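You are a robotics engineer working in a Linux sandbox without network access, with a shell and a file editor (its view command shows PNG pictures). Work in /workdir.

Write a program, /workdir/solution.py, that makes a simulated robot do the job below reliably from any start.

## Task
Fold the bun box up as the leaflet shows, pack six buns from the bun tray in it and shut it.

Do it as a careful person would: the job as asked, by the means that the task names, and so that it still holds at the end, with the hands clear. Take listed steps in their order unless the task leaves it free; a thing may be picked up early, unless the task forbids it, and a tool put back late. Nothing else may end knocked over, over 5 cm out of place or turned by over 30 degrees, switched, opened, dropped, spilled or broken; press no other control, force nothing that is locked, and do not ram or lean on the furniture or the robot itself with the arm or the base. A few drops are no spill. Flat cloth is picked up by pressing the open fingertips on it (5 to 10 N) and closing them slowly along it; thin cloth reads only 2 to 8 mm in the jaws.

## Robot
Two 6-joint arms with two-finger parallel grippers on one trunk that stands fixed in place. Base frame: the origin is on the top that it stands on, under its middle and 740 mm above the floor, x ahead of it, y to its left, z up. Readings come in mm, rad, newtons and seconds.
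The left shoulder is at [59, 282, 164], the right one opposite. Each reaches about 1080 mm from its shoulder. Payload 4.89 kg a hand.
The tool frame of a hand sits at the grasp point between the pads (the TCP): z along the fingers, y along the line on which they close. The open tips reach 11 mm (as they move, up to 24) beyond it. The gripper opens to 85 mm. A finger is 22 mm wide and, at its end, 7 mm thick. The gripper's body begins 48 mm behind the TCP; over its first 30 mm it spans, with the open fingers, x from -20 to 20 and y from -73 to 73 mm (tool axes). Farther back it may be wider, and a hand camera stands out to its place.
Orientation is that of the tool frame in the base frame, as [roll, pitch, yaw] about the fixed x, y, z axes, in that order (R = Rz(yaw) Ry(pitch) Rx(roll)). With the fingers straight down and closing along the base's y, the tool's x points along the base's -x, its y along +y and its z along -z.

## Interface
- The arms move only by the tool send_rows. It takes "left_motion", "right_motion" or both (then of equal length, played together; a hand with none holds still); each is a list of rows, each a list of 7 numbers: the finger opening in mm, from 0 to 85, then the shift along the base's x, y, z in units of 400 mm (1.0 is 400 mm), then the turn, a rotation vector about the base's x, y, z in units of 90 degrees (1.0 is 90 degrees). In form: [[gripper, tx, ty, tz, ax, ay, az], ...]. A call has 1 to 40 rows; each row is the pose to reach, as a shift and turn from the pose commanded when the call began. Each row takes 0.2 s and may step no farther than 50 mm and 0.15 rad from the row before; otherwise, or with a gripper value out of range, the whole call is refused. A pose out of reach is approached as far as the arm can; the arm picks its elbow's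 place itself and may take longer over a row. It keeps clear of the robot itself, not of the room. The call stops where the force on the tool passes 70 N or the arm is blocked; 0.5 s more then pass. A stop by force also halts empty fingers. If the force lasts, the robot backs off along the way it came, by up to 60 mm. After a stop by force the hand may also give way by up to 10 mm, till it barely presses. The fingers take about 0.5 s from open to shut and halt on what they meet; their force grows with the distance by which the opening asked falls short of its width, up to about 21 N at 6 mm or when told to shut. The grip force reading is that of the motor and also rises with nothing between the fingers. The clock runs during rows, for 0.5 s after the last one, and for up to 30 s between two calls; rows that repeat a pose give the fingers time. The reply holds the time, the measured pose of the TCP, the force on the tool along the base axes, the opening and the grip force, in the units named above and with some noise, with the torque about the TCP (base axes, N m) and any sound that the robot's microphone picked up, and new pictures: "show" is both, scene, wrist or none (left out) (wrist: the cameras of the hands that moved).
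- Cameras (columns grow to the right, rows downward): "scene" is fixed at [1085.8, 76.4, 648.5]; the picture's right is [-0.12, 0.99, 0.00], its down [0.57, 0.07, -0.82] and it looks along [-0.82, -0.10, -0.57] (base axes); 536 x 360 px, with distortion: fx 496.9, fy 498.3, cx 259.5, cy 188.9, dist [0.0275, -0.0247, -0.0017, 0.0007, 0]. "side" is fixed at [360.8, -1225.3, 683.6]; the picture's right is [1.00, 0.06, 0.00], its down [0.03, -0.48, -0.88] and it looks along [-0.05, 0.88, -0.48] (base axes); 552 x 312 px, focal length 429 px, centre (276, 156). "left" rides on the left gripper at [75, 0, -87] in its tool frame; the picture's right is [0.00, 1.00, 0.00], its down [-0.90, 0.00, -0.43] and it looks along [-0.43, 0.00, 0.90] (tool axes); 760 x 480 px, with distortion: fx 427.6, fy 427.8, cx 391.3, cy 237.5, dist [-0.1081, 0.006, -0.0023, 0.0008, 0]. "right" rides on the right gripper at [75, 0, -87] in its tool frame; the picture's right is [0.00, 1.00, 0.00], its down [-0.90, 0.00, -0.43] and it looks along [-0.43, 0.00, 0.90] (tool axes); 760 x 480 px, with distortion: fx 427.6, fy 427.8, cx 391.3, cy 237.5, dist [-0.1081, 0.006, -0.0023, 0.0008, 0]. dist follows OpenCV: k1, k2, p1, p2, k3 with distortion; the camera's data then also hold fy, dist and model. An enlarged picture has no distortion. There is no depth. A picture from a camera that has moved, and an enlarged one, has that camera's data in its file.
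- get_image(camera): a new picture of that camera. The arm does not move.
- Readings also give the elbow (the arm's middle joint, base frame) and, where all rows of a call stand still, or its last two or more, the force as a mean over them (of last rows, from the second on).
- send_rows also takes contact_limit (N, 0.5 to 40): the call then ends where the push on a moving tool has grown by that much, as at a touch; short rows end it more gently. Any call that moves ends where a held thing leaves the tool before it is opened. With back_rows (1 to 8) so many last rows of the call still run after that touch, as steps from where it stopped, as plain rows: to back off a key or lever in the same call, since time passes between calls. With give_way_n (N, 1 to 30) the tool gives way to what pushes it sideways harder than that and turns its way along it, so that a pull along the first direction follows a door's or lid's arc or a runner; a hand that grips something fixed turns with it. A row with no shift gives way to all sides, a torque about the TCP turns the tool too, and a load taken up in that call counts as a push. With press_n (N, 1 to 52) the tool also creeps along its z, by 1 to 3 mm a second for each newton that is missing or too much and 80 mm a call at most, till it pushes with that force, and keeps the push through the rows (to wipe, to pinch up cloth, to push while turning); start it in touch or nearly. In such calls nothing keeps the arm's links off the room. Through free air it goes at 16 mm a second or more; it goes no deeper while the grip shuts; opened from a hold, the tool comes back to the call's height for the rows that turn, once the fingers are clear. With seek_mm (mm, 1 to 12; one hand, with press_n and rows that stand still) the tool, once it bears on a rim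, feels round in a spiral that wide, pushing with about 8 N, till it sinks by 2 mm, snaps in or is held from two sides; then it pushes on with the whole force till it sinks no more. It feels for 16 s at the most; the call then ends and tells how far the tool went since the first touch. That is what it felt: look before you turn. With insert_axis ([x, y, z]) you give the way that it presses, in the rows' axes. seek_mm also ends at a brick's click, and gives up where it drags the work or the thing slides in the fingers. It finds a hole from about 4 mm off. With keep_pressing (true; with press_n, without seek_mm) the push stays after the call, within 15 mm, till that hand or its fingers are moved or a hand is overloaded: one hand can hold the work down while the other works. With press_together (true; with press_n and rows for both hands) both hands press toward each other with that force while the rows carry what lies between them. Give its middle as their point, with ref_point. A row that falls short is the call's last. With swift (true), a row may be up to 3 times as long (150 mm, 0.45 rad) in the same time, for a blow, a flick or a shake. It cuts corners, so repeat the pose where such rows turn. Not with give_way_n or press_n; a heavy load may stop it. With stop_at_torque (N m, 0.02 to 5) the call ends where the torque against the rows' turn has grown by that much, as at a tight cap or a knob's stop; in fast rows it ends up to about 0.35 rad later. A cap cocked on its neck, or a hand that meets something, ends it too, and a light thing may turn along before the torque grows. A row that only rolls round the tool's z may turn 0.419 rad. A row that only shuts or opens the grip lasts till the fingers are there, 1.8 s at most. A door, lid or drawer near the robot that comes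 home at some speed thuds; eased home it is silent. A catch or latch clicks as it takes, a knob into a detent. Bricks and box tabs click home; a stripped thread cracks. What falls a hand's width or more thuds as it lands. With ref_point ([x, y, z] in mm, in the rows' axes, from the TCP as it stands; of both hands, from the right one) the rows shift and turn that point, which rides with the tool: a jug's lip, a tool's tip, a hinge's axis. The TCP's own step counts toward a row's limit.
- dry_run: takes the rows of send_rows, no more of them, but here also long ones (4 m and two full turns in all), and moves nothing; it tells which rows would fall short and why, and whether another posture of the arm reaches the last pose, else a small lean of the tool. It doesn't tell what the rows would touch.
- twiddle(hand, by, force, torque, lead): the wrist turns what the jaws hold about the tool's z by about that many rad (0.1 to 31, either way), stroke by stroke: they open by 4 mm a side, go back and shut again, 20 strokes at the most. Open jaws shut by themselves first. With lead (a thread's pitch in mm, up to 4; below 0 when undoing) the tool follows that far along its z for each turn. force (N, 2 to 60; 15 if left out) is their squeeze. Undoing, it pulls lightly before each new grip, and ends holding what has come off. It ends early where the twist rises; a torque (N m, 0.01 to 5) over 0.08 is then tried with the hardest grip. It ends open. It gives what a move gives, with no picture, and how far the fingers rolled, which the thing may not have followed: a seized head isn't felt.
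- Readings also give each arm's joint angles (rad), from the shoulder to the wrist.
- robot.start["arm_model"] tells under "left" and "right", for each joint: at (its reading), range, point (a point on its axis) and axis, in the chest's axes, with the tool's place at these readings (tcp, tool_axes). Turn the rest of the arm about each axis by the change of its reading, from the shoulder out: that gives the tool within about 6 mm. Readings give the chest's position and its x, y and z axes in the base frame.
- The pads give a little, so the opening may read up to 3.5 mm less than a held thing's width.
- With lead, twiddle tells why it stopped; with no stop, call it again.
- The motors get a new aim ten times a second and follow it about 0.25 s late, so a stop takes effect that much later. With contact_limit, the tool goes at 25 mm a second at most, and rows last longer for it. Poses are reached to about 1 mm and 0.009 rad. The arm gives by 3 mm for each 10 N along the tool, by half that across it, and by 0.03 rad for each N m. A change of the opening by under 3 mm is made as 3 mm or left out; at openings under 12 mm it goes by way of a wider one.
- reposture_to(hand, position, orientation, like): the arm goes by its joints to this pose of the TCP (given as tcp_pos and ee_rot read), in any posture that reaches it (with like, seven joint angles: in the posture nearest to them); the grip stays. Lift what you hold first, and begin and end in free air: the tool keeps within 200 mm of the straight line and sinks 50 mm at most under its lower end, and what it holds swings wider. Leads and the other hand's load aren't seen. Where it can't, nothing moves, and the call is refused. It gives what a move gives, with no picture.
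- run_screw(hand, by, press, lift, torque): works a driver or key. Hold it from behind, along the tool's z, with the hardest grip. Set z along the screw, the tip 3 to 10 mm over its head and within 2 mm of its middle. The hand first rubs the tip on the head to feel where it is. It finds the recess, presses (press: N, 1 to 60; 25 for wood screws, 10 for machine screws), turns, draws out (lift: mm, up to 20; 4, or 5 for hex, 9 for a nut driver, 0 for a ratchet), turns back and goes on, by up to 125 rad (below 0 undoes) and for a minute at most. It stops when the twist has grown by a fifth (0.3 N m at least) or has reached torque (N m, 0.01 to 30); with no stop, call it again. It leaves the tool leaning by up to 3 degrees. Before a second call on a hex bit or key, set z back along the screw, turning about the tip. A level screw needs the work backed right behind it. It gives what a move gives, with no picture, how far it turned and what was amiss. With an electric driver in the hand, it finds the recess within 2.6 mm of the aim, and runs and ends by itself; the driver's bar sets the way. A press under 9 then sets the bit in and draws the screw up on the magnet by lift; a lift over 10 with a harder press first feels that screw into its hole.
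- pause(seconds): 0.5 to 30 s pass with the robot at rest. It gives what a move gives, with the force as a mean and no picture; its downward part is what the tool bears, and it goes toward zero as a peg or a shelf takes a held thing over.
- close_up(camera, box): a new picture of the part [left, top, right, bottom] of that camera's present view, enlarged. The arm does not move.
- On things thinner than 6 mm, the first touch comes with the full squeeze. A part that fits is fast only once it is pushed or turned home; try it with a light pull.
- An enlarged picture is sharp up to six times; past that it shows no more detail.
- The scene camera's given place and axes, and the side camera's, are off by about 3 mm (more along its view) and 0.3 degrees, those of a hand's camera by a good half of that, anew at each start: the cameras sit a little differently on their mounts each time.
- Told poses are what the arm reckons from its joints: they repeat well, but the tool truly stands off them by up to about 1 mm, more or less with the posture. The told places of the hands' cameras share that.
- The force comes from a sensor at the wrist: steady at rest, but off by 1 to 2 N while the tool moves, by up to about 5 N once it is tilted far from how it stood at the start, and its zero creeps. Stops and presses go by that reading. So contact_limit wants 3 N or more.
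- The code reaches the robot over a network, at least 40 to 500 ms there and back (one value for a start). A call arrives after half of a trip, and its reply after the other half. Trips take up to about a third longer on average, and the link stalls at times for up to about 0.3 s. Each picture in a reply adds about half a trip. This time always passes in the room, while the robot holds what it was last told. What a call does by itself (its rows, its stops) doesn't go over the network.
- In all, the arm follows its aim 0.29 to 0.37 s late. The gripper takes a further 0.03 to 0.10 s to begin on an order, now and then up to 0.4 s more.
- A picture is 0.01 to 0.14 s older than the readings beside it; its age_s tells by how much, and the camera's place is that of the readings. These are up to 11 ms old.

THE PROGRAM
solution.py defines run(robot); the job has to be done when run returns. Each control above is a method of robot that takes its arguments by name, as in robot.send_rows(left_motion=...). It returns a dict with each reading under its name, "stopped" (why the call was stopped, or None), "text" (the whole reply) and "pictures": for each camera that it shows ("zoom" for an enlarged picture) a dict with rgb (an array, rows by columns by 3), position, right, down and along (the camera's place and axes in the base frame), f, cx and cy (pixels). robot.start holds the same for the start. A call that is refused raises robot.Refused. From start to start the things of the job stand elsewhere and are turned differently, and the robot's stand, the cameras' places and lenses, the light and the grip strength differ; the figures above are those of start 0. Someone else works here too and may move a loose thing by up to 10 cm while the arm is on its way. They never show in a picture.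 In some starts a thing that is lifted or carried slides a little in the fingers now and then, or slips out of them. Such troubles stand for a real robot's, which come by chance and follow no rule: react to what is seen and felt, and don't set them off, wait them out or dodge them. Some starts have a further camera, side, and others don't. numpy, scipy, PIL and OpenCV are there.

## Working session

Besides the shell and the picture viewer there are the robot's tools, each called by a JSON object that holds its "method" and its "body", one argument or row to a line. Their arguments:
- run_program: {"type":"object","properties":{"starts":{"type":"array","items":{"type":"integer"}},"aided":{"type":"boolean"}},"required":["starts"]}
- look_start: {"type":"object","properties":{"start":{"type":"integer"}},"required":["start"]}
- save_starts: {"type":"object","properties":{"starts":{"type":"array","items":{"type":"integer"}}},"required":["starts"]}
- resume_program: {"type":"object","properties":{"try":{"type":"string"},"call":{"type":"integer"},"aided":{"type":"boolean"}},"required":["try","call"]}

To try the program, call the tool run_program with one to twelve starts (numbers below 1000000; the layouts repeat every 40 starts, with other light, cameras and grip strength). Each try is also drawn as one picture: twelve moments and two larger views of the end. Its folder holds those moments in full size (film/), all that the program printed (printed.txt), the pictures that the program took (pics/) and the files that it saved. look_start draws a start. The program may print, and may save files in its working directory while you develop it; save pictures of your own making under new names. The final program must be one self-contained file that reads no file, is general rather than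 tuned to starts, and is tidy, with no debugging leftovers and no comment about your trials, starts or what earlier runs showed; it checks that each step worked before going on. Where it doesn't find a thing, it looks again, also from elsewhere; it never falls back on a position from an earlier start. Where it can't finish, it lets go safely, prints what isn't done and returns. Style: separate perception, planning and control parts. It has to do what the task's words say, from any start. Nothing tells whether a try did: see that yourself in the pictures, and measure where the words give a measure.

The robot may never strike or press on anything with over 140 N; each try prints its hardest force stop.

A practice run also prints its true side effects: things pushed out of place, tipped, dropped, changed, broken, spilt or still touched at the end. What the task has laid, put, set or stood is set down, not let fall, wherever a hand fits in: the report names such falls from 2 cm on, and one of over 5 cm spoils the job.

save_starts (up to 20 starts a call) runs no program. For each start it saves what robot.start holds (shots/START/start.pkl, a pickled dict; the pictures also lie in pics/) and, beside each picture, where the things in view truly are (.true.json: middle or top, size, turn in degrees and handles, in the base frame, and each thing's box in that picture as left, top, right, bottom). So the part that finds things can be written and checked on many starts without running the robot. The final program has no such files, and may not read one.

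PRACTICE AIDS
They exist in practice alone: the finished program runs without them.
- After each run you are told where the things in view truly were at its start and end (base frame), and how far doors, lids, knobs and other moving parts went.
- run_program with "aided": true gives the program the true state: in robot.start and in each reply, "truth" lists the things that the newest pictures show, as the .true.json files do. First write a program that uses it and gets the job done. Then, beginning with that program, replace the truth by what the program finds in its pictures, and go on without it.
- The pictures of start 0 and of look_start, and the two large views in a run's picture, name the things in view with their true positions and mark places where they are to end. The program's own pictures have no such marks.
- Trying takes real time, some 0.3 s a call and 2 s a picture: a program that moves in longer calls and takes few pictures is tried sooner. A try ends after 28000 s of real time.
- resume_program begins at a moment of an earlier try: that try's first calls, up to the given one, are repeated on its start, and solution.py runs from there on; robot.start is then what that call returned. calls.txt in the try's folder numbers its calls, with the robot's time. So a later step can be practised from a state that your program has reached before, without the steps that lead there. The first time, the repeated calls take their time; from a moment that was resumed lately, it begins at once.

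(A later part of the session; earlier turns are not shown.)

```bash
cd /workdir && cat src/42_ways.py src/44_plan.py
```

```text
# ---------------------------------------------------------------- planning: the ways of the hands
# Each class below is one way for a hand to do one step, in the box frame. Its `poses` mark out
# the room that the hand needs; the first of them hovers over the start.

HOVER = 175
STANDING = {'wall': 91, 'ear': 86, 'wing': 92, 'flap': 54}


def hover(pose, height=HOVER):
    return pose._replace(p=vec(*pose.p[:2], max(height, pose.p[2])))


def leaning(toward, degrees):
    """The way that the fingers point when the hand leans toward a side."""
    return DOWN * cos(degrees) - toward * sin(degrees)


class Way:
    poses = None
    cost = 0
    alone = 0  # how many of the poses come before the other hand joins in
    bears = np.zeros((1, 3))  # points that need the table under them
    line = None  # a point on the line along which the hand pushes, and the line's normal
    touch = None  # where the fingertip comes down, and the card's edge beside it


class Swing(Way):
    """A shut fingertip bears on the free edge of a flat panel and swings it round its crease."""

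    def __init__(self, name, radius, peak, offset, closing, lean):
        self.out, self.radius, self.peak = PANELS[name].out, radius, peak
        along = np.cross(UP, self.out)
        self.crease = self.out * PANELS[name].hinge + offset + 1.3 * UP
        self.R = tool_axes(leaning(along, lean), turn(UP, closing) @ along)
        deep, wide = (11, 7) if closing % 180 == 0 else (7, 11)
        self.corner = (self.R[:, 2] * tip_reach(0) - self.out * deep
                       + np.sign(lean) * wide * leaning(along, lean - 90))
        edge = self.crease + self.out * radius
        self.start = self.bearing(edge + 8 * self.out + 4 * UP)
        self.poses = stack([hover(self.start), self.start, self.at(60, radius),
                            self.at(peak, radius), hover(self.at(100, radius + 12))])
        self.cost = 3 * abs(lean) + 25 * (closing % 180 > 0)
        self.bears, self.line = self.crease[None], (self.crease, along)
        self.touch = (edge + (8 + deep) * self.out, edge)

    def bearing(self, point):
        """The pose with the fingertip's leading lower corner at a point."""
        return Pose(point - self.corner, self.R, 0)

    def at(self, angle, radius):
        return self.bearing(self.crease + radius * (self.out * cos(angle) + UP * sin(angle))
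                            + 1.3 * (self.out * sin(angle) - UP * cos(angle)))


class FrontSwing(Swing):
    """The front wall is swung up and its top rolled over; the jaws then pinch the inner wall in."""

    TUCK = ((-5, 38, -82), (-5, 38, -82), (5, 38, -82), (12, 39, -81), (20, 40, -79), (30, 42, -77),
            (38, 43, -76), (45, 44, -76), (54, 46, -76), (62, 48, -76), (66, 50, -76), (66, 50, -76))

    def __init__(self, offset, closing):
        super().__init__('front', 105.5, 90, offset, closing, 0)
        self.cost, self.x = 0, offset[0]
        self.poses = stack([hover(self.start), self.start, self.at(50, 105), self.at(90, 105),
                            self.rolled_over(80), self.jaws(-82, -29, 57), self.jaws(-77, -50, 4),
                            hover(self.jaws(-77, -50, 4))])

    def jaws(self, outer, inner, height, gap=None):
        """The pose with the pads at these two places along y."""
        wide = inner - outer
        return Pose(vec(self.x, (outer + inner) / 2, height + tip_reach(wide)), self.R,
                    wide if gap is None else gap)

    def raised(self, angle):
        return shifted(self.at(angle, 105.5 - angle / 45), 2.5 * Y)

    def rolled_over(self, angle, gap=0):
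        radius = 52 - angle / 22.5
        inner = -78.5 + radius * sin(angle) - 1.5 * cos(angle)
        return self.jaws(inner - gap, inner, 52.5 + radius * cos(angle) + 1.5 * sin(angle))

    def tucked(self, angle, radius, outer):
        """One finger outside the front wall, the other on the inner wall, which hangs at this angle."""
        return self.jaws(outer, -67 + radius * cos(angle) + 1.5 * sin(angle),
                         52.5 - radius * sin(angle) + 1.5 * cos(angle))


class BackSwing(Swing):
    """A fingertip in the flap's crease swings the lid and the back wall up as one."""

    def __init__(self, offset, closing):
        super().__init__('back', 190, 106, offset, closing, 0)
        self.start = self.bearing(self.crease + 226 * Y + 4 * UP)
        self.poses = stack([hover(self.start), self.start, self.at(0, 188), self.at(45, 187),
                            self.at(80, 186), self.at(106, 185), hover(self.at(50, 215), 260)])
        self.bears = np.array([self.crease, self.crease - 100 * Y])
        self.line, self.touch = None, (self.crease + 208 * Y, self.crease + 190 * Y)

    def at(self, angle, radius):
        back = turn(X, -np.interp(angle, (10, 45), (0, 20)))
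        corner = super().at(angle, radius).p + self.corner
        return Pose(corner - back @ self.corner, back @ self.R, 0)


class EarPush(Way):
    """The side of a shut fingertip turns an ear in, low down and past its place."""

    BEHIND, PEAK, CLEAR = -62, 144, 68

    def __init__(self, sx, sy, flip):
        self.crease, self.out, self.inward = vec(99 * sx, 71 * sy, 9), sy * Y, -sx * X
        self.flip = flip
        self.poses = stack([hover(self.at(self.BEHIND))]
                           + [self.at(angle) for angle in (self.BEHIND, -20, 0, 20, 40, 60, 90, 144)]
                           + [hover(self.at(self.CLEAR))])

    def behind(self, angle):
        return self.out * sin(angle) - self.inward * cos(angle)

    def at(self, angle):
        normal = self.behind(angle)
        z = unit(DOWN - 0.1 * normal)
        R = tool_axes(z, np.cross(z, self.flip * self.behind(np.clip(angle, -20, 90))))
        beside = CARD / 2 + 11 * abs(normal @ R[:, 0]) + 7 * abs(normal @ R[:, 1])
        return tip_at(self.crease + 38 * self.behind(angle + 90) + beside * normal, R)


class LidPush(Way):
    """The open jaws straddle the lid: the rear finger lays it over, the front one tucks the flap."""

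    TUCK = ((-105, 88), (-88, 82), (-78, 79), (-68, 77), (-57, 74), (-57, 74), (-58, 71), (-58, 71),
            (-61, 68), (-61, 68), (-64, 65), (-64, 65), (-68, 63), (-68, 63))
    AHEAD = 18  # the box may slide under the push on its lid; it is pushed on to this far ahead
    alone = 3

    def __init__(self, flip):
        self.R = tool_axes(DOWN, flip * Y)
        self.start = shifted(self.behind(42, 51, 122), 28 * Y)
        self.poses = stack([hover(self.start, 265), self.start, self.behind(90, 112, 125),
                            self.behind(90, 160, 120), self.before(-57 - self.AHEAD, 74),
                            self.before(-110 - self.AHEAD, 53), hover(self.before(-130, 53))])
        self.bears = np.array([(x, y, 0) for x in (-90, 90) for y in (-90, 65)])

    def behind(self, wall, lid, radius):
        """The rear finger on the lid's outside; both angles are from the table."""
        tip = (vec(0, 74, 1.5) + 50.5 * vec(0, cos(wall), sin(wall))
               + radius * vec(0, cos(lid), sin(lid)) + 1.5 * vec(0, sin(lid), -cos(lid)))
        return tip_at(tip - 42.5 * Y, self.R, 85)

    def before(self, y, z):
        """The front finger's inner tip at this place."""
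        return tip_at(vec(0, y + 42.5, z), self.R, 85)


class Pack(Way):
    """The jaws set the buns down, with the fingers in the gaps between them."""

    PLACES = np.array([(x, y, CARD) for y in (32, -23) for x in (-58, 58, 0)], float)

    def __init__(self, closing):
        self.R = tool_axes(DOWN, heading(closing))
        self.poses = stack([hover(around_bun(vec(0, -23, 0), self.R), 130)]
                           + [around_bun(place, self.R) for place in self.PLACES])
        self.bears = np.array([(x, y, 0) for x in (-70, 70) for y in (-45, 55)])


def around_bun(bun, R):
    return tip_at(vec(*bun[:2], 12), R, 52)


class Hold(Way):
    """The shut fingertips press a flat panel down on the table."""

    def __init__(self, point, toward, lean, closing):
        self.point = vec(*point, CARD)
        self.down = tip_at(self.point, tool_axes(leaning(heading(toward), lean),
                                                 heading(toward + closing)))
        self.above = shifted(self.down, (5 + 11 * sin(lean)) * UP)
        self.poses = stack([hover(self.down, 125), self.down])
        self.cost, self.bears = abs(lean - 15), self.point[None]


class Pinch(Way):
    """The jaws pinch a standing wall."""

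    def __init__(self, point, across, lean, height):
        R = tool_axes(leaning(np.cross(UP, across), lean), across)
        self.down = tip_at(vec(*point, height), R)._replace(gap=36)
        self.poses = stack([hover(self.down, 125), self.down])
        self.lean, self.cost = lean, 2 * abs(lean)


class Drag(Way):
    """The open fingertips press on the flat blank and take it along."""

    def __init__(self, y, closing):
        self.down = tip_at(vec(0, y, CARD), tool_axes(DOWN, heading(closing)), 60)
        self.poses = stack([hover(self.down, 125), self.down])
        self.lean, self.cost = 0, abs(y - 30) / 2


class Backstop(Way):
    """The side of a shut fingertip stands behind the back wall."""

    def __init__(self, flip, back, lean):
        self.R = turn(X, -back) @ tool_axes(leaning(X, lean), flip * Y)
        self.poses = stack([hover(self.at(45), 150), self.at(45), self.at(-LidPush.AHEAD)])
        self.cost = abs(lean) + back - 30

    def at(self, behind):
        return tip_at(vec(0, 82.5 + behind, 44), self.R)


class Step:
    """The ways to work and to hold for one step, and which of them go together."""

    def __init__(self, name, works, holds, before, after, between=()):
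        self.name, self.works, self.after = name, works, {**before, **after}
        self.points = box_points(before, self.after, *({**before, **shape} for shape in between))
        walls = join(box_capsules(before), box_capsules(self.after))
        self.holds = [hold for hold in holds if not isinstance(hold, Hold)
                      or clearance(hand_capsules(hold.poses), walls).min() > 6]
        if self.holds:
            self.holding = stack([hold.poses for hold in self.holds])
            self.pairs = [self.partners(work) for work in works]

    def partners(self, work):
        holding = hand_capsules(self.holding)
        apart = [clearance(holding, hand_capsules(Pose(*pose))).min(1) for pose in zip(*work.poses)]
        fits = np.min(apart[work.alone:], 0) > ARMS_APART
        if work.line:
            point, normal = work.line
            fits &= [abs((hold.point - point) @ normal) <= 31 for hold in self.holds]
        return np.flatnonzero(fits)

    def only(self, work, hold):
        step = copy.copy(self)
        step.works = [work]
        if hold:
            step.holds, step.holding, step.pairs = [hold], stack([hold.poses]), [[0]]
        return step


def holds_at(xs, ys):
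    return [Hold(point, toward, lean, closing) for point in itertools.product(xs, ys)
            for toward in range(0, 360, 45) for lean in (12, 24, 36)
            for closing in range(0, 360, 90)]


def swings(name, radius, peak, offsets):
    return [Swing(name, radius, peak, offset, closing, lean) for offset in offsets
            for closing in (0, 180) for lean in (0, -18, 18)]


def pinches(walls, height):
    return [Pinch(point, flip * across, lean, height) for point, across in walls
            for flip in (1, -1) for lean in (0, -25, 25)]


def grips_of(folds):
    """The ways to take the box along."""
    walls = [((99 * sx, 0), X) for side, sx in SIDES.items() if f'{side} wall' in folds]
    walls += [((0, -70.5), Y)] * ('inner' in folds)
    return pinches(walls, 36) or [Drag(y, closing) for y in (-20, 30, 80)
                                  for closing in range(0, 360, 90)]


def make_step(name, folds):
    """The step that folds this panel when the box has these folds."""
    words = name.split()
    sx, kind = SIDES.get(words[0]), words[-1]
    if kind == 'wall':
        ears = {f'{words[0]} {end} ear': -33 for end in ENDS}
        return Step(name, swings(name, 50.5, 160, [y * Y for y in (0, -35, 35)]),
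                    holds_at((-55 * sx, -30 * sx), (-30, 0, 30)), folds,
                    {name: STANDING[kind], **ears}, [{name: 10}, {name: 50}])
    if kind == 'ear':
        return Step(name, [EarPush(sx, ENDS[words[1]], flip) for flip in (1, -1)],
                    holds_at((-50 * sx, 0, 50 * sx), (-40, 30, 100)), folds, {name: STANDING[kind]})
    if kind == 'front':
        return Step(name, [FrontSwing(x * X, closing) for x in (0, -15, 15) for closing in (90, 270)],
                    holds_at((-30, 0, 30), (25, 35)), folds,
                    {'front': 90, 'rim': 85, 'inner': 95}, [{name: 5}, {name: 50}])
    if kind == 'wing':
        return Step(name, swings(name, 44, 155, [y * Y for y in (205, 220)]),
                    holds_at((-50 * sx, -25 * sx), (180, 200, 220)), folds,
                    {name: STANDING[kind]}, [{name: 10}])
    if kind == 'flap':
        return Step(name, swings(name, 42, 106, [x * X for x in (0, -35, 35)]),
                    holds_at((-30, 0, 30), (160, 175)), folds, {name: STANDING[kind]}, [{name: 10}])
    if kind == 'back':
        return Step(name, [BackSwing(x * X, closing) for x in (0, -30, 30) for closing in (0, 180)],
                    pinches([((x, -70.5), Y) for x in (0, -45, 45)], 28), folds,
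                    {'back': 42, 'lid': 10}, [{name: 5}, {name: 25}])
    if kind == 'bun':
        return Step(name, [Pack(closing) for closing in range(45, 360, 90)], [], folds, {})
    return Step(name, [LidPush(flip) for flip in (1, -1)],
                [Backstop(flip, back, lean) for flip in (1, -1) for back in (30, 42)
                 for lean in (0, -25, 25)], folds, {'back': 89, 'lid': 90, 'flap': 88})
# ---------------------------------------------------------------- planning: where the box goes

Choice = namedtuple('Choice', 'cost step index hand work hold')
Carry = namedtuple('Carry', 'hand grip path')

STEADY = [(0, -10, 0), (0, 50, 0)]  # the box's weight bears between these points


def tight(margin):
    """The cost of a narrow margin."""
    return 4 * np.maximum(20 - margin, 0)


def rows_of(pose, index):
    return Pose(*(field[index] for field in pose))


def arm_rows(arm, index):
    return Capsules(arm.body.a[index], arm.body.b[index], arm.body.r)


def each_placed(spots, pose):
    """Like placed, but with poses of their own for each spot."""
    M = yaw_matrix(spots[:, 2])[:, None]
    return Pose(dot(M, pose.p[..., None, :]) + (spots * (1, 1, 0))[:, None], M @ pose.R, pose.gap)


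def work_margin(room, spots, hand, work):
    """The margin of one arm that goes one way, with the box at each of the spots."""
    margin = room.support(spots, work.bears) - 12
    if work.touch:
        finger, edge = (room.support(spots, [point]) for point in work.touch)
        margin = np.minimum(margin, 4 * np.maximum(finger - 4, -8 - np.maximum(finger, edge)))
    for part in (slice(2), slice(2, None)):
        open_ = np.flatnonzero(margin > 0)
        if len(open_):
            arm = Arm(hand, placed(spots[open_], rows_of(work.poses, part)))
            margin[open_] = np.minimum(margin[open_], room.arm_margin(arm).min(1))
    return margin


def with_holds(room, step, hand, spots, options, spare, random, tries=2500):
    """Pairs options (spot, work, margin) with ways for the other hand to hold the box."""
    s, w, margin = options
    each = max(1, tries // len(s))
    o, h = np.array([(i, k) for i in range(len(s))
                     for k in random.permutation(step.pairs[w[i]])[:each]], int).reshape(-1, 2).T
    holder = Arm(other(hand), each_placed(spots[s[o]], rows_of(step.holding, h)))
    bears = np.array([hold.bears[0] for hold in step.holds])[h, None]
    margin = np.minimum.reduce([margin[o], room.arm_margin(holder).min(1),
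                                room.support(spots[s[o]], bears) - 25])
    worker = Arm(hand, each_placed(spots[s], stack([step.works[k].poses for k in w])))
    first = step.works[0].alone
    for i, j in [(first, 0)] + [(i, -1) for i in range(first, worker.roll.shape[1])]:
        left = np.flatnonzero(margin > spare)
        apart = clearance(arm_rows(worker, (o[left], i)), arm_rows(holder, (left, j)))
        margin[left] = np.minimum(margin[left], apart - ARMS_APART)
    return [(s[o[k]], w[o[k]], margin[k], step.holds[h[k]]) for k in np.flatnonzero(margin > spare)]


def choose(room, step, hands, spots, costs, spare, random):
    """The cheapest way to do a step with the box at one of the spots, or None."""
    place = room.box_margin(spots, step.points)
    usable = np.flatnonzero(place > spare - 5)
    choices = []
    for hand in hands if len(usable) else ():
        options = [(s, w, margin, None) for w, work in enumerate(step.works)
                   for s, margin in zip(usable, work_margin(room, spots[usable], hand, work))
                   if margin > spare]
        if options and step.holds:
            columns = [np.array(column) for column in list(zip(*options))[:3]]
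            options = with_holds(room, step, hand, spots, columns, spare, random)
        for s, w, margin, hold in options:
            cost = costs[s] + step.works[w].cost + tight(min(margin, place[s] + 10))
            choices.append(Choice(cost + (hold.cost if hold else 0), step, s, hand, step.works[w], hold))
    return cheapest(choices)


def cheapest(choices):
    return min(filter(None, choices), key=lambda choice: choice.cost, default=None)


class Moves:
    """The spots that the box can be slid to from where it lies, and the way to each."""

    CELL = vec(25, 25, 5)

    def __init__(self, room, spot, folds):
        self.room, self.grips = room, grips_of(folds)
        turns = np.arange(-36, 36) if folds else [0]
        cells = np.stack(np.meshgrid(np.arange(-20, 21), np.arange(-20, 21), turns), -1).reshape(-1, 3)
        spots, home = spot + cells * self.CELL, ~cells.any(1)
        margin = np.minimum(room.support(spots, STEADY) - 40, 700 - norm(spots[:, :2]))
        margin[margin > -20] = np.minimum(margin[margin > -20],
                                          room.box_margin(spots[margin > -20], box_points(folds)))
        keep = (margin > min(0, margin[home][0] - 1)) | home
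        self.spots, self.margin = spots[keep], np.maximum(margin[keep], 1)
        self.links = self.link(cells[keep])
        self.costs = np.where(home[keep], 0, np.inf)
        self.near = np.isfinite(self.spread(self.costs, self.margin)[0])
        self.legs = {}

    def link(self, cells):
        """The pairs of neighbouring cells, and how far they lie apart."""
        cells = cells - cells.min(0) + 1
        number = np.full(cells.max(0) + 2, -1)
        number[tuple(cells.T)] = np.arange(len(cells))
        if number.shape[2] > 3:
            number[..., 0], number[..., -1] = number[..., -2], number[..., 1]
        links = []
        for way in itertools.product((-1, 0, 1), repeat=3):
            ahead = number[tuple((cells + way).T)]
            there = np.flatnonzero(ahead >= 0)
            links.append((there, ahead[there], 0 * there + norm(self.CELL * way * (1, 1, 3)) / 4))
        return [np.concatenate(column) for column in zip(*links)]

    def spread(self, costs, margin):
        """The least cost of each spot from starts with these costs, and the spot before it."""
        one, two, length = self.links
        free, starts, count = margin[two] > 0, np.flatnonzero(np.isfinite(costs)), len(costs)
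        weights = np.r_[length[free] * (1 + tight(margin[two[free]]) / 40), costs[starts] + 100]
        graph = csr_matrix((weights, (np.r_[one[free], 0 * starts + count], np.r_[two[free], starts])),
                           (count + 1,) * 2)
        return [found[:count] for found in dijkstra(graph, indices=count, return_predecessors=True)]

    def extend(self, leans):
        """Adds the spots that one more leg reaches, with a grip that leans so. Gives the new ones."""
        before, legs = self.costs.copy(), dict(self.legs)
        taken = np.flatnonzero(np.isfinite(before))
        for hand, grip in itertools.product(HANDS, self.grips):
            if grip.lean not in leans:
                continue
            starts, margin = before + grip.cost, self.margin * self.near
            arm = Arm(hand, placed(self.spots[taken], grip.poses))
            starts[taken[self.room.arm_margin(arm).min(1) < 0]] = np.inf
            if np.isinf(starts).all():
                continue
            arm = Arm(hand, placed(self.spots[self.near], grip.down))
            margin[self.near] = np.minimum(margin[self.near], self.room.arm_margin(arm))
            costs, previous = self.spread(starts, margin)
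            better = np.flatnonzero(costs < self.costs)
            self.costs[better] = costs[better]
            self.legs.update(dict.fromkeys(better, (hand, grip, previous, legs)))
        new = np.flatnonzero(np.isinf(before) & np.isfinite(self.costs))
        return new[np.argsort(self.costs[new])]

    def carries(self, index):
        found, legs = [], self.legs
        while index in legs:
            hand, grip, previous, legs = legs[index]
            path = [index]
            while previous[path[0]] < len(previous):
                path.insert(0, previous[path[0]])
            found, index = [Carry(hand, grip, self.spots[path])] + found, path[0]
        return found


def plan_step(room, spot, folds, steps, hands, random):
    """One of the steps and the way to do it, with the carries that have to come first."""
    best = cheapest(choose(room, step, hands, spot[None], [0], 0, random) for step in steps)
    if best and best.cost < 120:
        return best, []
    moves, index = Moves(room, spot, folds), None
    for leans in ([0], [0, -25, 25], [0, -25, 25]):
        order = moves.extend(leans)
        order = order[random.random(len(order)) < 250 / np.arange(1, len(order) + 1) ** 0.8]
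        for part in np.array_split(order, 1 + len(order) // 150):
            if not len(part) or best and best.cost < moves.costs[part[0]] + 40:
                break
            for step in steps:
                choice = choose(room, step, hands, moves.spots[part], moves.costs[part], 5, random)
                if choice and (not best or choice.cost < best.cost):
                    best, index = choice, part[choice.index]
        if best:
            return best, moves.carries(index)
    raise NoRoom(f'no room for the {steps[0].name}')


def still_fits(room, spot, choice, random):
    step = choice.step.only(choice.work, choice.hold)
    return bool(choose(room, step, [choice.hand], spot[None], [0], -5, random))
```

```bash
cd /workdir && cat src/46_route.py src/50_arms.py src/52_skills.py
```

```text
# ---------------------------------------------------------------- planning: routes through the air

ROUTE_STEP = vec(40, 40, 40, 0.1, 0.1, 6)  # of the TCP in three directions, the tilts and the roll


def along_route(corners):
    """Stances close enough together to be rows. The arm gets time to reach each corner."""
    stances = [corners[0]]
    for one, two in zip(corners, corners[1:]):
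        change = (two - one) / ROUTE_STEP
        change[0] *= np.radians(max(one[1], two[1]))
        turned = norm(change[3:5]) + abs(change[5]) + abs(two[0] - one[0]) / ROUTE_STEP[5]
        count = int(np.ceil(max(norm(change[:3]), 0.8 * turned) - 0.01))
        stances += list(np.linspace(one, two, count + 1)[1:]) + [two] * (count > 0)
    return np.array(stances)


def detours(one, two, random):
    """Corners of routes from one stance to another, the plainest first."""
    yield [one, two]
    routes = []
    for height, out in itertools.product((0, *PASSING_HEIGHTS), (0, *PASSING_OUT)):
        lifted = [np.r_[end[:2], max(end[2], height), end[3:]] for end in (one, two)]
        passing = [vec(end[0], out, *end[2:3], 0, 0, end[5]) if out else end for end in lifted]
        routes.append([one, lifted[0], *passing, lifted[1], two])
        for roll in (one[5], two[5], 0):
            routes.append([one, lifted[0], *(np.r_[end[:5], roll] for end in passing), lifted[1], two])
    yield from sorted(routes, key=lambda corners: len(along_route(corners)))
    for _ in range(150):
        vias = [vec(end[0], 450, 270, 0, 0, 0) + vec(25, 170, 110, 0.4, 0.4, 140)
                * random.uniform(-1, 1, 6) for end in (one, two)]
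        yield [one, *vias, two]


def plan_route(room, things, hand, start, goal, obstacle, random):
    """The poses that take a hand past the other arm, which stands still; None if there is no way."""
    def margins(poses):
        arm = Arm(hand, poses)
        return np.minimum(room.arm_margin(arm, things), clearance(arm.body, obstacle) - ARMS_APART)

    ends = margins(stack([start._replace(gap=goal.gap), goal]))
    if ends[1] < -12:
        return None
    best = (0, None)
    for corners in detours(stance_of(hand, start), stance_of(hand, goal), random):
        poses = posed(hand, along_route(corners), goal.gap)
        margin, rows = margins(poses), np.arange(len(poses.gap))
        least = np.minimum(ends[0] + 3 * rows, ends[1] + 3 * np.maximum(rows[::-1] - 1, 0)) - 3
        spare = np.where(margin < np.minimum(least, 15), margin, 15).min()
        if spare > best[0]:
            best = spare, [Pose(*pose) for pose in zip(*poses)][1:] + [goal]
        if spare >= 15:
            break
    return best[1]


def parking(room, things, hand, pose, busy):
    """Poses in which an arm is well out of the way of `busy`, the nearest first."""
    now = stance_of(hand, pose)
    stances = np.array([(bearing, out, height, 0, 0, np.clip(now[5], -120, 120))
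                        for bearing in range(-120, 121, 15) for out in (380, 500)
                        for height in (220, 330)], float)
    poses = posed(hand, stances, pose.gap)
    arm = Arm(hand, poses)
    apart = clearance(arm.body, busy)
    costs = [len(along_route([now, stance])) for stance in stances] - np.minimum(apart, 150) / 20
    free = (room.arm_margin(arm, things) > 15) & (apart > 40)
    return [rows_of(poses, i) for i in np.argsort(costs) if free[i]]


def swept(hand, poses):
    """The capsules of an arm at all of these poses."""
    body = Arm(hand, poses).body
    count = body.a[..., 0, 0].size
    return Capsules(body.a.reshape(-1, 3), body.b.reshape(-1, 3), np.tile(body.r, count))


def plan_travel(room, things, now, goals, random):
    """Legs (hand, poses), one after the other, that take each hand to the first of its goal poses.

    A hand without goals makes way for all of the other's.
    """
    def legs(stops):
        at, found = dict(now), []
        for hand, goal in stops:
            if goal is not at[hand]:
                obstacle = Arm(other(hand), at[other(hand)]).body
                found.append((hand, plan_route(room, things, hand, at[hand], goal, obstacle, random)))
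                if not found[-1][1]:
                    return None
            at[hand] = goal
        return found

    ends = {hand: [rows_of(poses, 0)] for hand, poses in goals.items()}
    for idle in set(HANDS) - set(goals):
        busy = swept(other(idle), goals[other(idle)])
        clear = clearance(Arm(idle, now[idle]).body, busy) > 30
        ends[idle] = [now[idle]] * int(clear) + parking(room, things, idle, now[idle], busy)[:12:3]
    pairs = [dict(zip(HANDS, pair)) for pair in itertools.product(*(ends[hand] for hand in HANDS))]
    plans = [[(first, pair[first]), (other(first), pair[other(first)])]
             for pair in pairs for first in HANDS]
    for stops in plans[:2 * len(pairs)]:
        (first, goal), (second, _) = stops
        busy = swept(first, stack([now[first], goal]))
        plans += [[(second, aside)] + stops
                  for aside in parking(room, things, second, now[second], busy)[:15:5]]
    for stops in plans:
        found = legs(stops)
        if found is not None:
            return found
    raise NoRoom('no way for the arms')
# ---------------------------------------------------------------- control: the arms

MOST_ROWS, MOST_TURN = 40, 0.14


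def rotation_between(one, two):
    return Rotation.from_matrix(two.R @ one.R.T).as_rotvec()


def spaced(start, poses, step):
    """The poses, with more between them where they lie farther apart than a row may go."""
    rows = []
    for pose in poses:
        shift, rotation = pose.p - start.p, rotation_between(start, pose)
        count = max(1, int(np.ceil(max(norm(shift) / step, norm(rotation) / MOST_TURN) - 1e-6)))
        rows += [Pose(start.p + shift * part, Rotation.from_rotvec(rotation * part).as_matrix()
                      @ start.R, pose.gap) for part in np.arange(1, count + 1) / count]
        start = pose
    return rows


class Arms:
    """Moves the hands by poses in the base frame, and reads the robot's senses."""

    def __init__(self, robot):
        self.robot, self.reply, self.heard = robot, robot.start, ''
        self.aim = {hand: self.measured(hand) for hand in HANDS}

    def measured(self, hand):
        return Pose(vec(*self.reply[f'{hand}_tcp_pos']),
                    Rotation.from_euler('xyz', self.reply[f'{hand}_ee_rot']).as_matrix(),
                    float(np.clip(self.reply[f'{hand}_finger_gap'], 0, 85)))

    def force(self, hand):
        return vec(*self.reply[f'{hand}_force'])

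    def settle(self, hand):
        """Counts the next move from where the hand is, which makes up for what it is off."""
        self.aim[hand] = self.measured(hand)._replace(gap=self.aim[hand].gap)

    def call(self, hand, rows, options):
        """Sends as many of the rows as go in one call. Gives the rest, and why it stopped."""
        aim = self.aim[hand]
        rotations = list(itertools.takewhile(lambda rotation: norm(rotation) < 2.6, (
            rotation_between(aim, row) for row in rows[:MOST_ROWS])))
        motion = [[float(number) for number in (row.gap, *(row.p - aim.p) / 400, *rotation * 2 / np.pi)]
                  for row, rotation in zip(rows, rotations)]
        try:
            self.reply = self.robot.send_rows(**{f'{hand}_motion': motion}, **options)
        except self.robot.Refused as refusal:
            raise Trouble(f'a move was refused: {refusal}') from refusal
        self.heard += ' '.join(re.findall('heard:(.*)', self.reply['text']))
        stopped = self.reply['stopped'] or 'out of reach' * ('out of reach' in self.reply['text'])
        row = re.search(r'row (\d+)', stopped)
        done = int(row[1]) if row else len(motion)
        self.aim[hand] = rows[done - 1]
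        if stopped or 'press_n' in options:
            self.settle(hand)
        return rows[done - bool(stopped):], stopped

    def move(self, hand, poses, step=45, holding=False, **options):
        """Moves through the poses. With a contact_limit, tells whether the hand met something."""
        for _ in range(12):
            poses, stopped = self.call(hand, spaced(self.aim[hand], poses, step), options)
            if 'as much as was asked' in stopped:
                return True
            if stopped and (holding or 'left the tool' not in stopped):
                break
            if not poses:
                return False
        raise Trouble(f'the {hand} hand {stopped}')

    def fly(self, hand, poses, step=45, holding=False):
        """A move that ends in free air."""
        self.move(hand, poses, step, holding)
        self.settle(hand)

    def lower(self, hand, pose, holding=False):
        """Goes over a pose, and down to it more slowly."""
        over = pose._replace(p=vec(*pose.p[:2], max(self.aim[hand].p[2], pose.p[2] + 12)))
        near = spaced(over, [shifted(pose, 12 * UP)], 28)
        self.fly(hand, [over, *near, *spaced(near[-1], [pose], 6)], holding=holding)

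    def lift(self, hand, height, holding=False):
        """Goes straight up, slowly at first."""
        pose = self.aim[hand]
        self.fly(hand, [shifted(pose, 6 * UP), shifted(pose, 16 * UP),
                        hover(shifted(pose, 16 * UP), height)], 35, holding)

    def grip(self, hand, gap):
        """Sets the jaws' opening and gives what they then measure."""
        self.move(hand, [self.aim[hand]._replace(gap=gap)] * 3)
        return self.measured(hand).gap

    def press(self, hand, force, **options):
        """Presses straight down."""
        before = self.force(hand)[2]
        for _ in range(3):
            self.move(hand, [self.aim[hand]] * 5, press_n=force, insert_axis=[0, 0, -1], **options)
            if self.force(hand)[2] - before > 0.6 * force:
                return
        raise Trouble(f'the {hand} hand finds nothing to press on')

    def wait(self, seconds):
        self.reply = self.robot.pause(seconds=seconds)

    def views(self, cameras=(*HANDS, 'scene')):
        bodies = {hand: Arm(hand, self.measured(hand)).body for hand in HANDS}
        views = []
        for camera in cameras:
            blockers = join(MAST, *PEDESTAL.values(), *(
                some(body, np.r_[:WRIST, HAND + 3:FINGERS + 2]) if hand == camera else body
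                for hand, body in bodies.items()))
            picture = self.robot.get_image(camera=camera)['pictures'][camera]
            views.append(View(picture, blockers, 1.5 if camera in HANDS else 4))
        return views
# ---------------------------------------------------------------- control: working the card

SET_TIME = 10  # seconds for which a crease is held past its place, so that it stays


class Worker:
    """One hand at the box. It takes poses in the box frame, put right by what it has felt."""

    def __init__(self, arms, hand, spot):
        self.arms, self.hand, self.spot, self.offset = arms, hand, spot, np.zeros(3)

    def placed(self, pose):
        return shifted(placed(self.spot, pose), self.offset)

    def move(self, poses, step, **options):
        return self.arms.move(self.hand, [self.placed(pose) for pose in poses], step, **options)

    def lower(self, pose):
        self.arms.lower(self.hand, self.placed(pose))

    def leave(self, way):
        self.arms.lift(self.hand, way.poses.p[0, 2])

    def feel_in(self, way, touch, depth):
        """How far out from the pose `touch` the fingertip meets the card as it goes in."""
        self.move([shifted(touch, depth * way.out)], 6)
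        if not self.move([shifted(touch, -depth * way.out)], 2, contact_limit=4):
            raise Trouble('the card is not where it was seen')
        return (self.arms.aim[self.hand].p - self.placed(touch).p) @ yaw_matrix(self.spot[2]) @ way.out

    def feel_edge(self, way):
        """Feels for the table, which is not there where the card overhangs, and for the edge."""
        self.lower(way.start)
        touch = way.at(0, way.radius)
        if self.move([shifted(touch, 8 * way.out + 2.5 * DOWN)], 3, contact_limit=3):
            self.offset[2] = self.arms.aim[self.hand].p[2] - touch.p[2]
        if self.offset[2] > 2.3:
            raise Trouble('the finger came down on the card')
        self.offset += self.feel_in(way, touch, 8) * yaw_matrix(self.spot[2]) @ way.out

    def hold(self, way):
        if isinstance(way, Pinch):
            self.pinch(way)
        else:
            self.lower(way.above)
            self.arms.press(self.hand, 25, keep_pressing=True)

    def pinch(self, way):
        self.lower(way.down)
        if not 0.5 < self.arms.grip(self.hand, 0) < 14:
            raise Trouble('the jaws did not get the wall')

    def let_go(self, way):
        if isinstance(way, Pinch):
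            self.arms.grip(self.hand, way.down.gap)
        self.leave(way)

    def swing(self, way):
        """Folds a flat panel up and past its place, from where it springs back."""
        self.feel_edge(way)
        angles = np.r_[0, 0, 4, 8, np.linspace(14, way.peak, 23), way.peak]
        self.move([way.at(a, way.radius - 2.5 - min(a, 90) / 90) for a in angles], 6)
        if way.peak > 120:
            self.arms.wait(SET_TIME)
        back = [way.at(angle, way.radius - 3) for angle in np.linspace(way.peak, 100, 6)]
        self.move(back + [way.at(100, way.radius + 10)], 12)

    def turn_ear(self, way):
        self.lower(way.at(way.BEHIND))
        self.move([way.at(angle) for angle in np.r_[way.BEHIND:way.PEAK:29j, way.PEAK]], 9)
        self.arms.wait(SET_TIME)
        self.move([way.at(angle) for angle in np.r_[way.PEAK:way.CLEAR:7j, way.CLEAR]], 15)

    def lock_front(self, way):
        """Raises the front wall, rolls its top over the ears and pushes the tabs into their slots."""
        self.feel_edge(way)
        self.move([way.raised(angle) for angle in np.r_[0, 0, 2, 4, 7:45:10j]], 9)
        self.offset[2], self.arms.heard = 0, ''
        self.move([way.raised(angle) for angle in np.r_[50:90:9j, 90]]
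                  + [way.rolled_over(angle) for angle in np.r_[8:80:11j, 80]], 12)
        self.move([way.rolled_over(80, gap) for gap in (12, 22, 32, 42, 46, 46)], 45)
        self.move([way.tucked(*place) for place in way.TUCK] + [way.jaws(-76.5, -50.5, 4)] * 2, 4)
        self.move([way.jaws(-74, -58, 4.5, 0)] * 4, 4)
        self.move([way.jaws(-78.5, -62.5, 4.5, 0)] * 3, 4)
        pinched = self.arms.measured(self.hand).gap
        self.arms.grip(self.hand, 25)
        self.arms.lift(self.hand, 95)
        self.lower(way.jaws(-70.5, -70.5, 59))
        self.arms.press(self.hand, 20)
        if pinched > 12 or 'click' not in self.arms.heard:
            raise Trouble('the front wall did not lock')

    def raise_back(self, way):
        """The finger goes under the flap, to its crease, and takes the lid and the back wall up."""
        self.lower(way.start)
        self.move([shifted(way.at(0, way.radius + 8), 1.5 * UP)], 6)
        radius = way.radius + self.feel_in(way, shifted(way.at(0, way.radius), 0.4 * UP), 7)
        angles = np.r_[0, 0, 1, 2, 4:way.peak:27j, way.peak]
        self.move([way.at(angle, radius - 2 - angle / 30) for angle in angles], 15)
        self.arms.wait(SET_TIME)
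        self.move([way.at(angle, radius - 5) for angle in np.r_[102:50:14j]]
                  + [way.at(50, radius + 15)], 20)

    def lay_lid(self, way):
        """Lays the lid over until its flap hangs just before the front wall."""
        self.lower(way.start)
        lid = np.r_[51:160:37j, 160]
        self.move([way.behind(np.interp(angle, (51, 93, 112), (42, 74, 90)), angle,
                              np.interp(angle, (51, 93, 112, 140), (122, 125, 125, 120)))
                   for angle in lid], 10)

    def tuck_flap(self, way):
        """Draws the flap in behind the front wall and leads it down."""
        self.move([way.before(*place) for place in way.TUCK], 2)

    def press_lid(self, way):
        self.move([way.before(-68, 76), way.before(-110, 76), way.before(-110, 62)], 8)
        self.move([way.before(-110, 53)] * 2, 2)
        self.arms.wait(SET_TIME)
        self.move([way.before(-110, 65)], 3)
```

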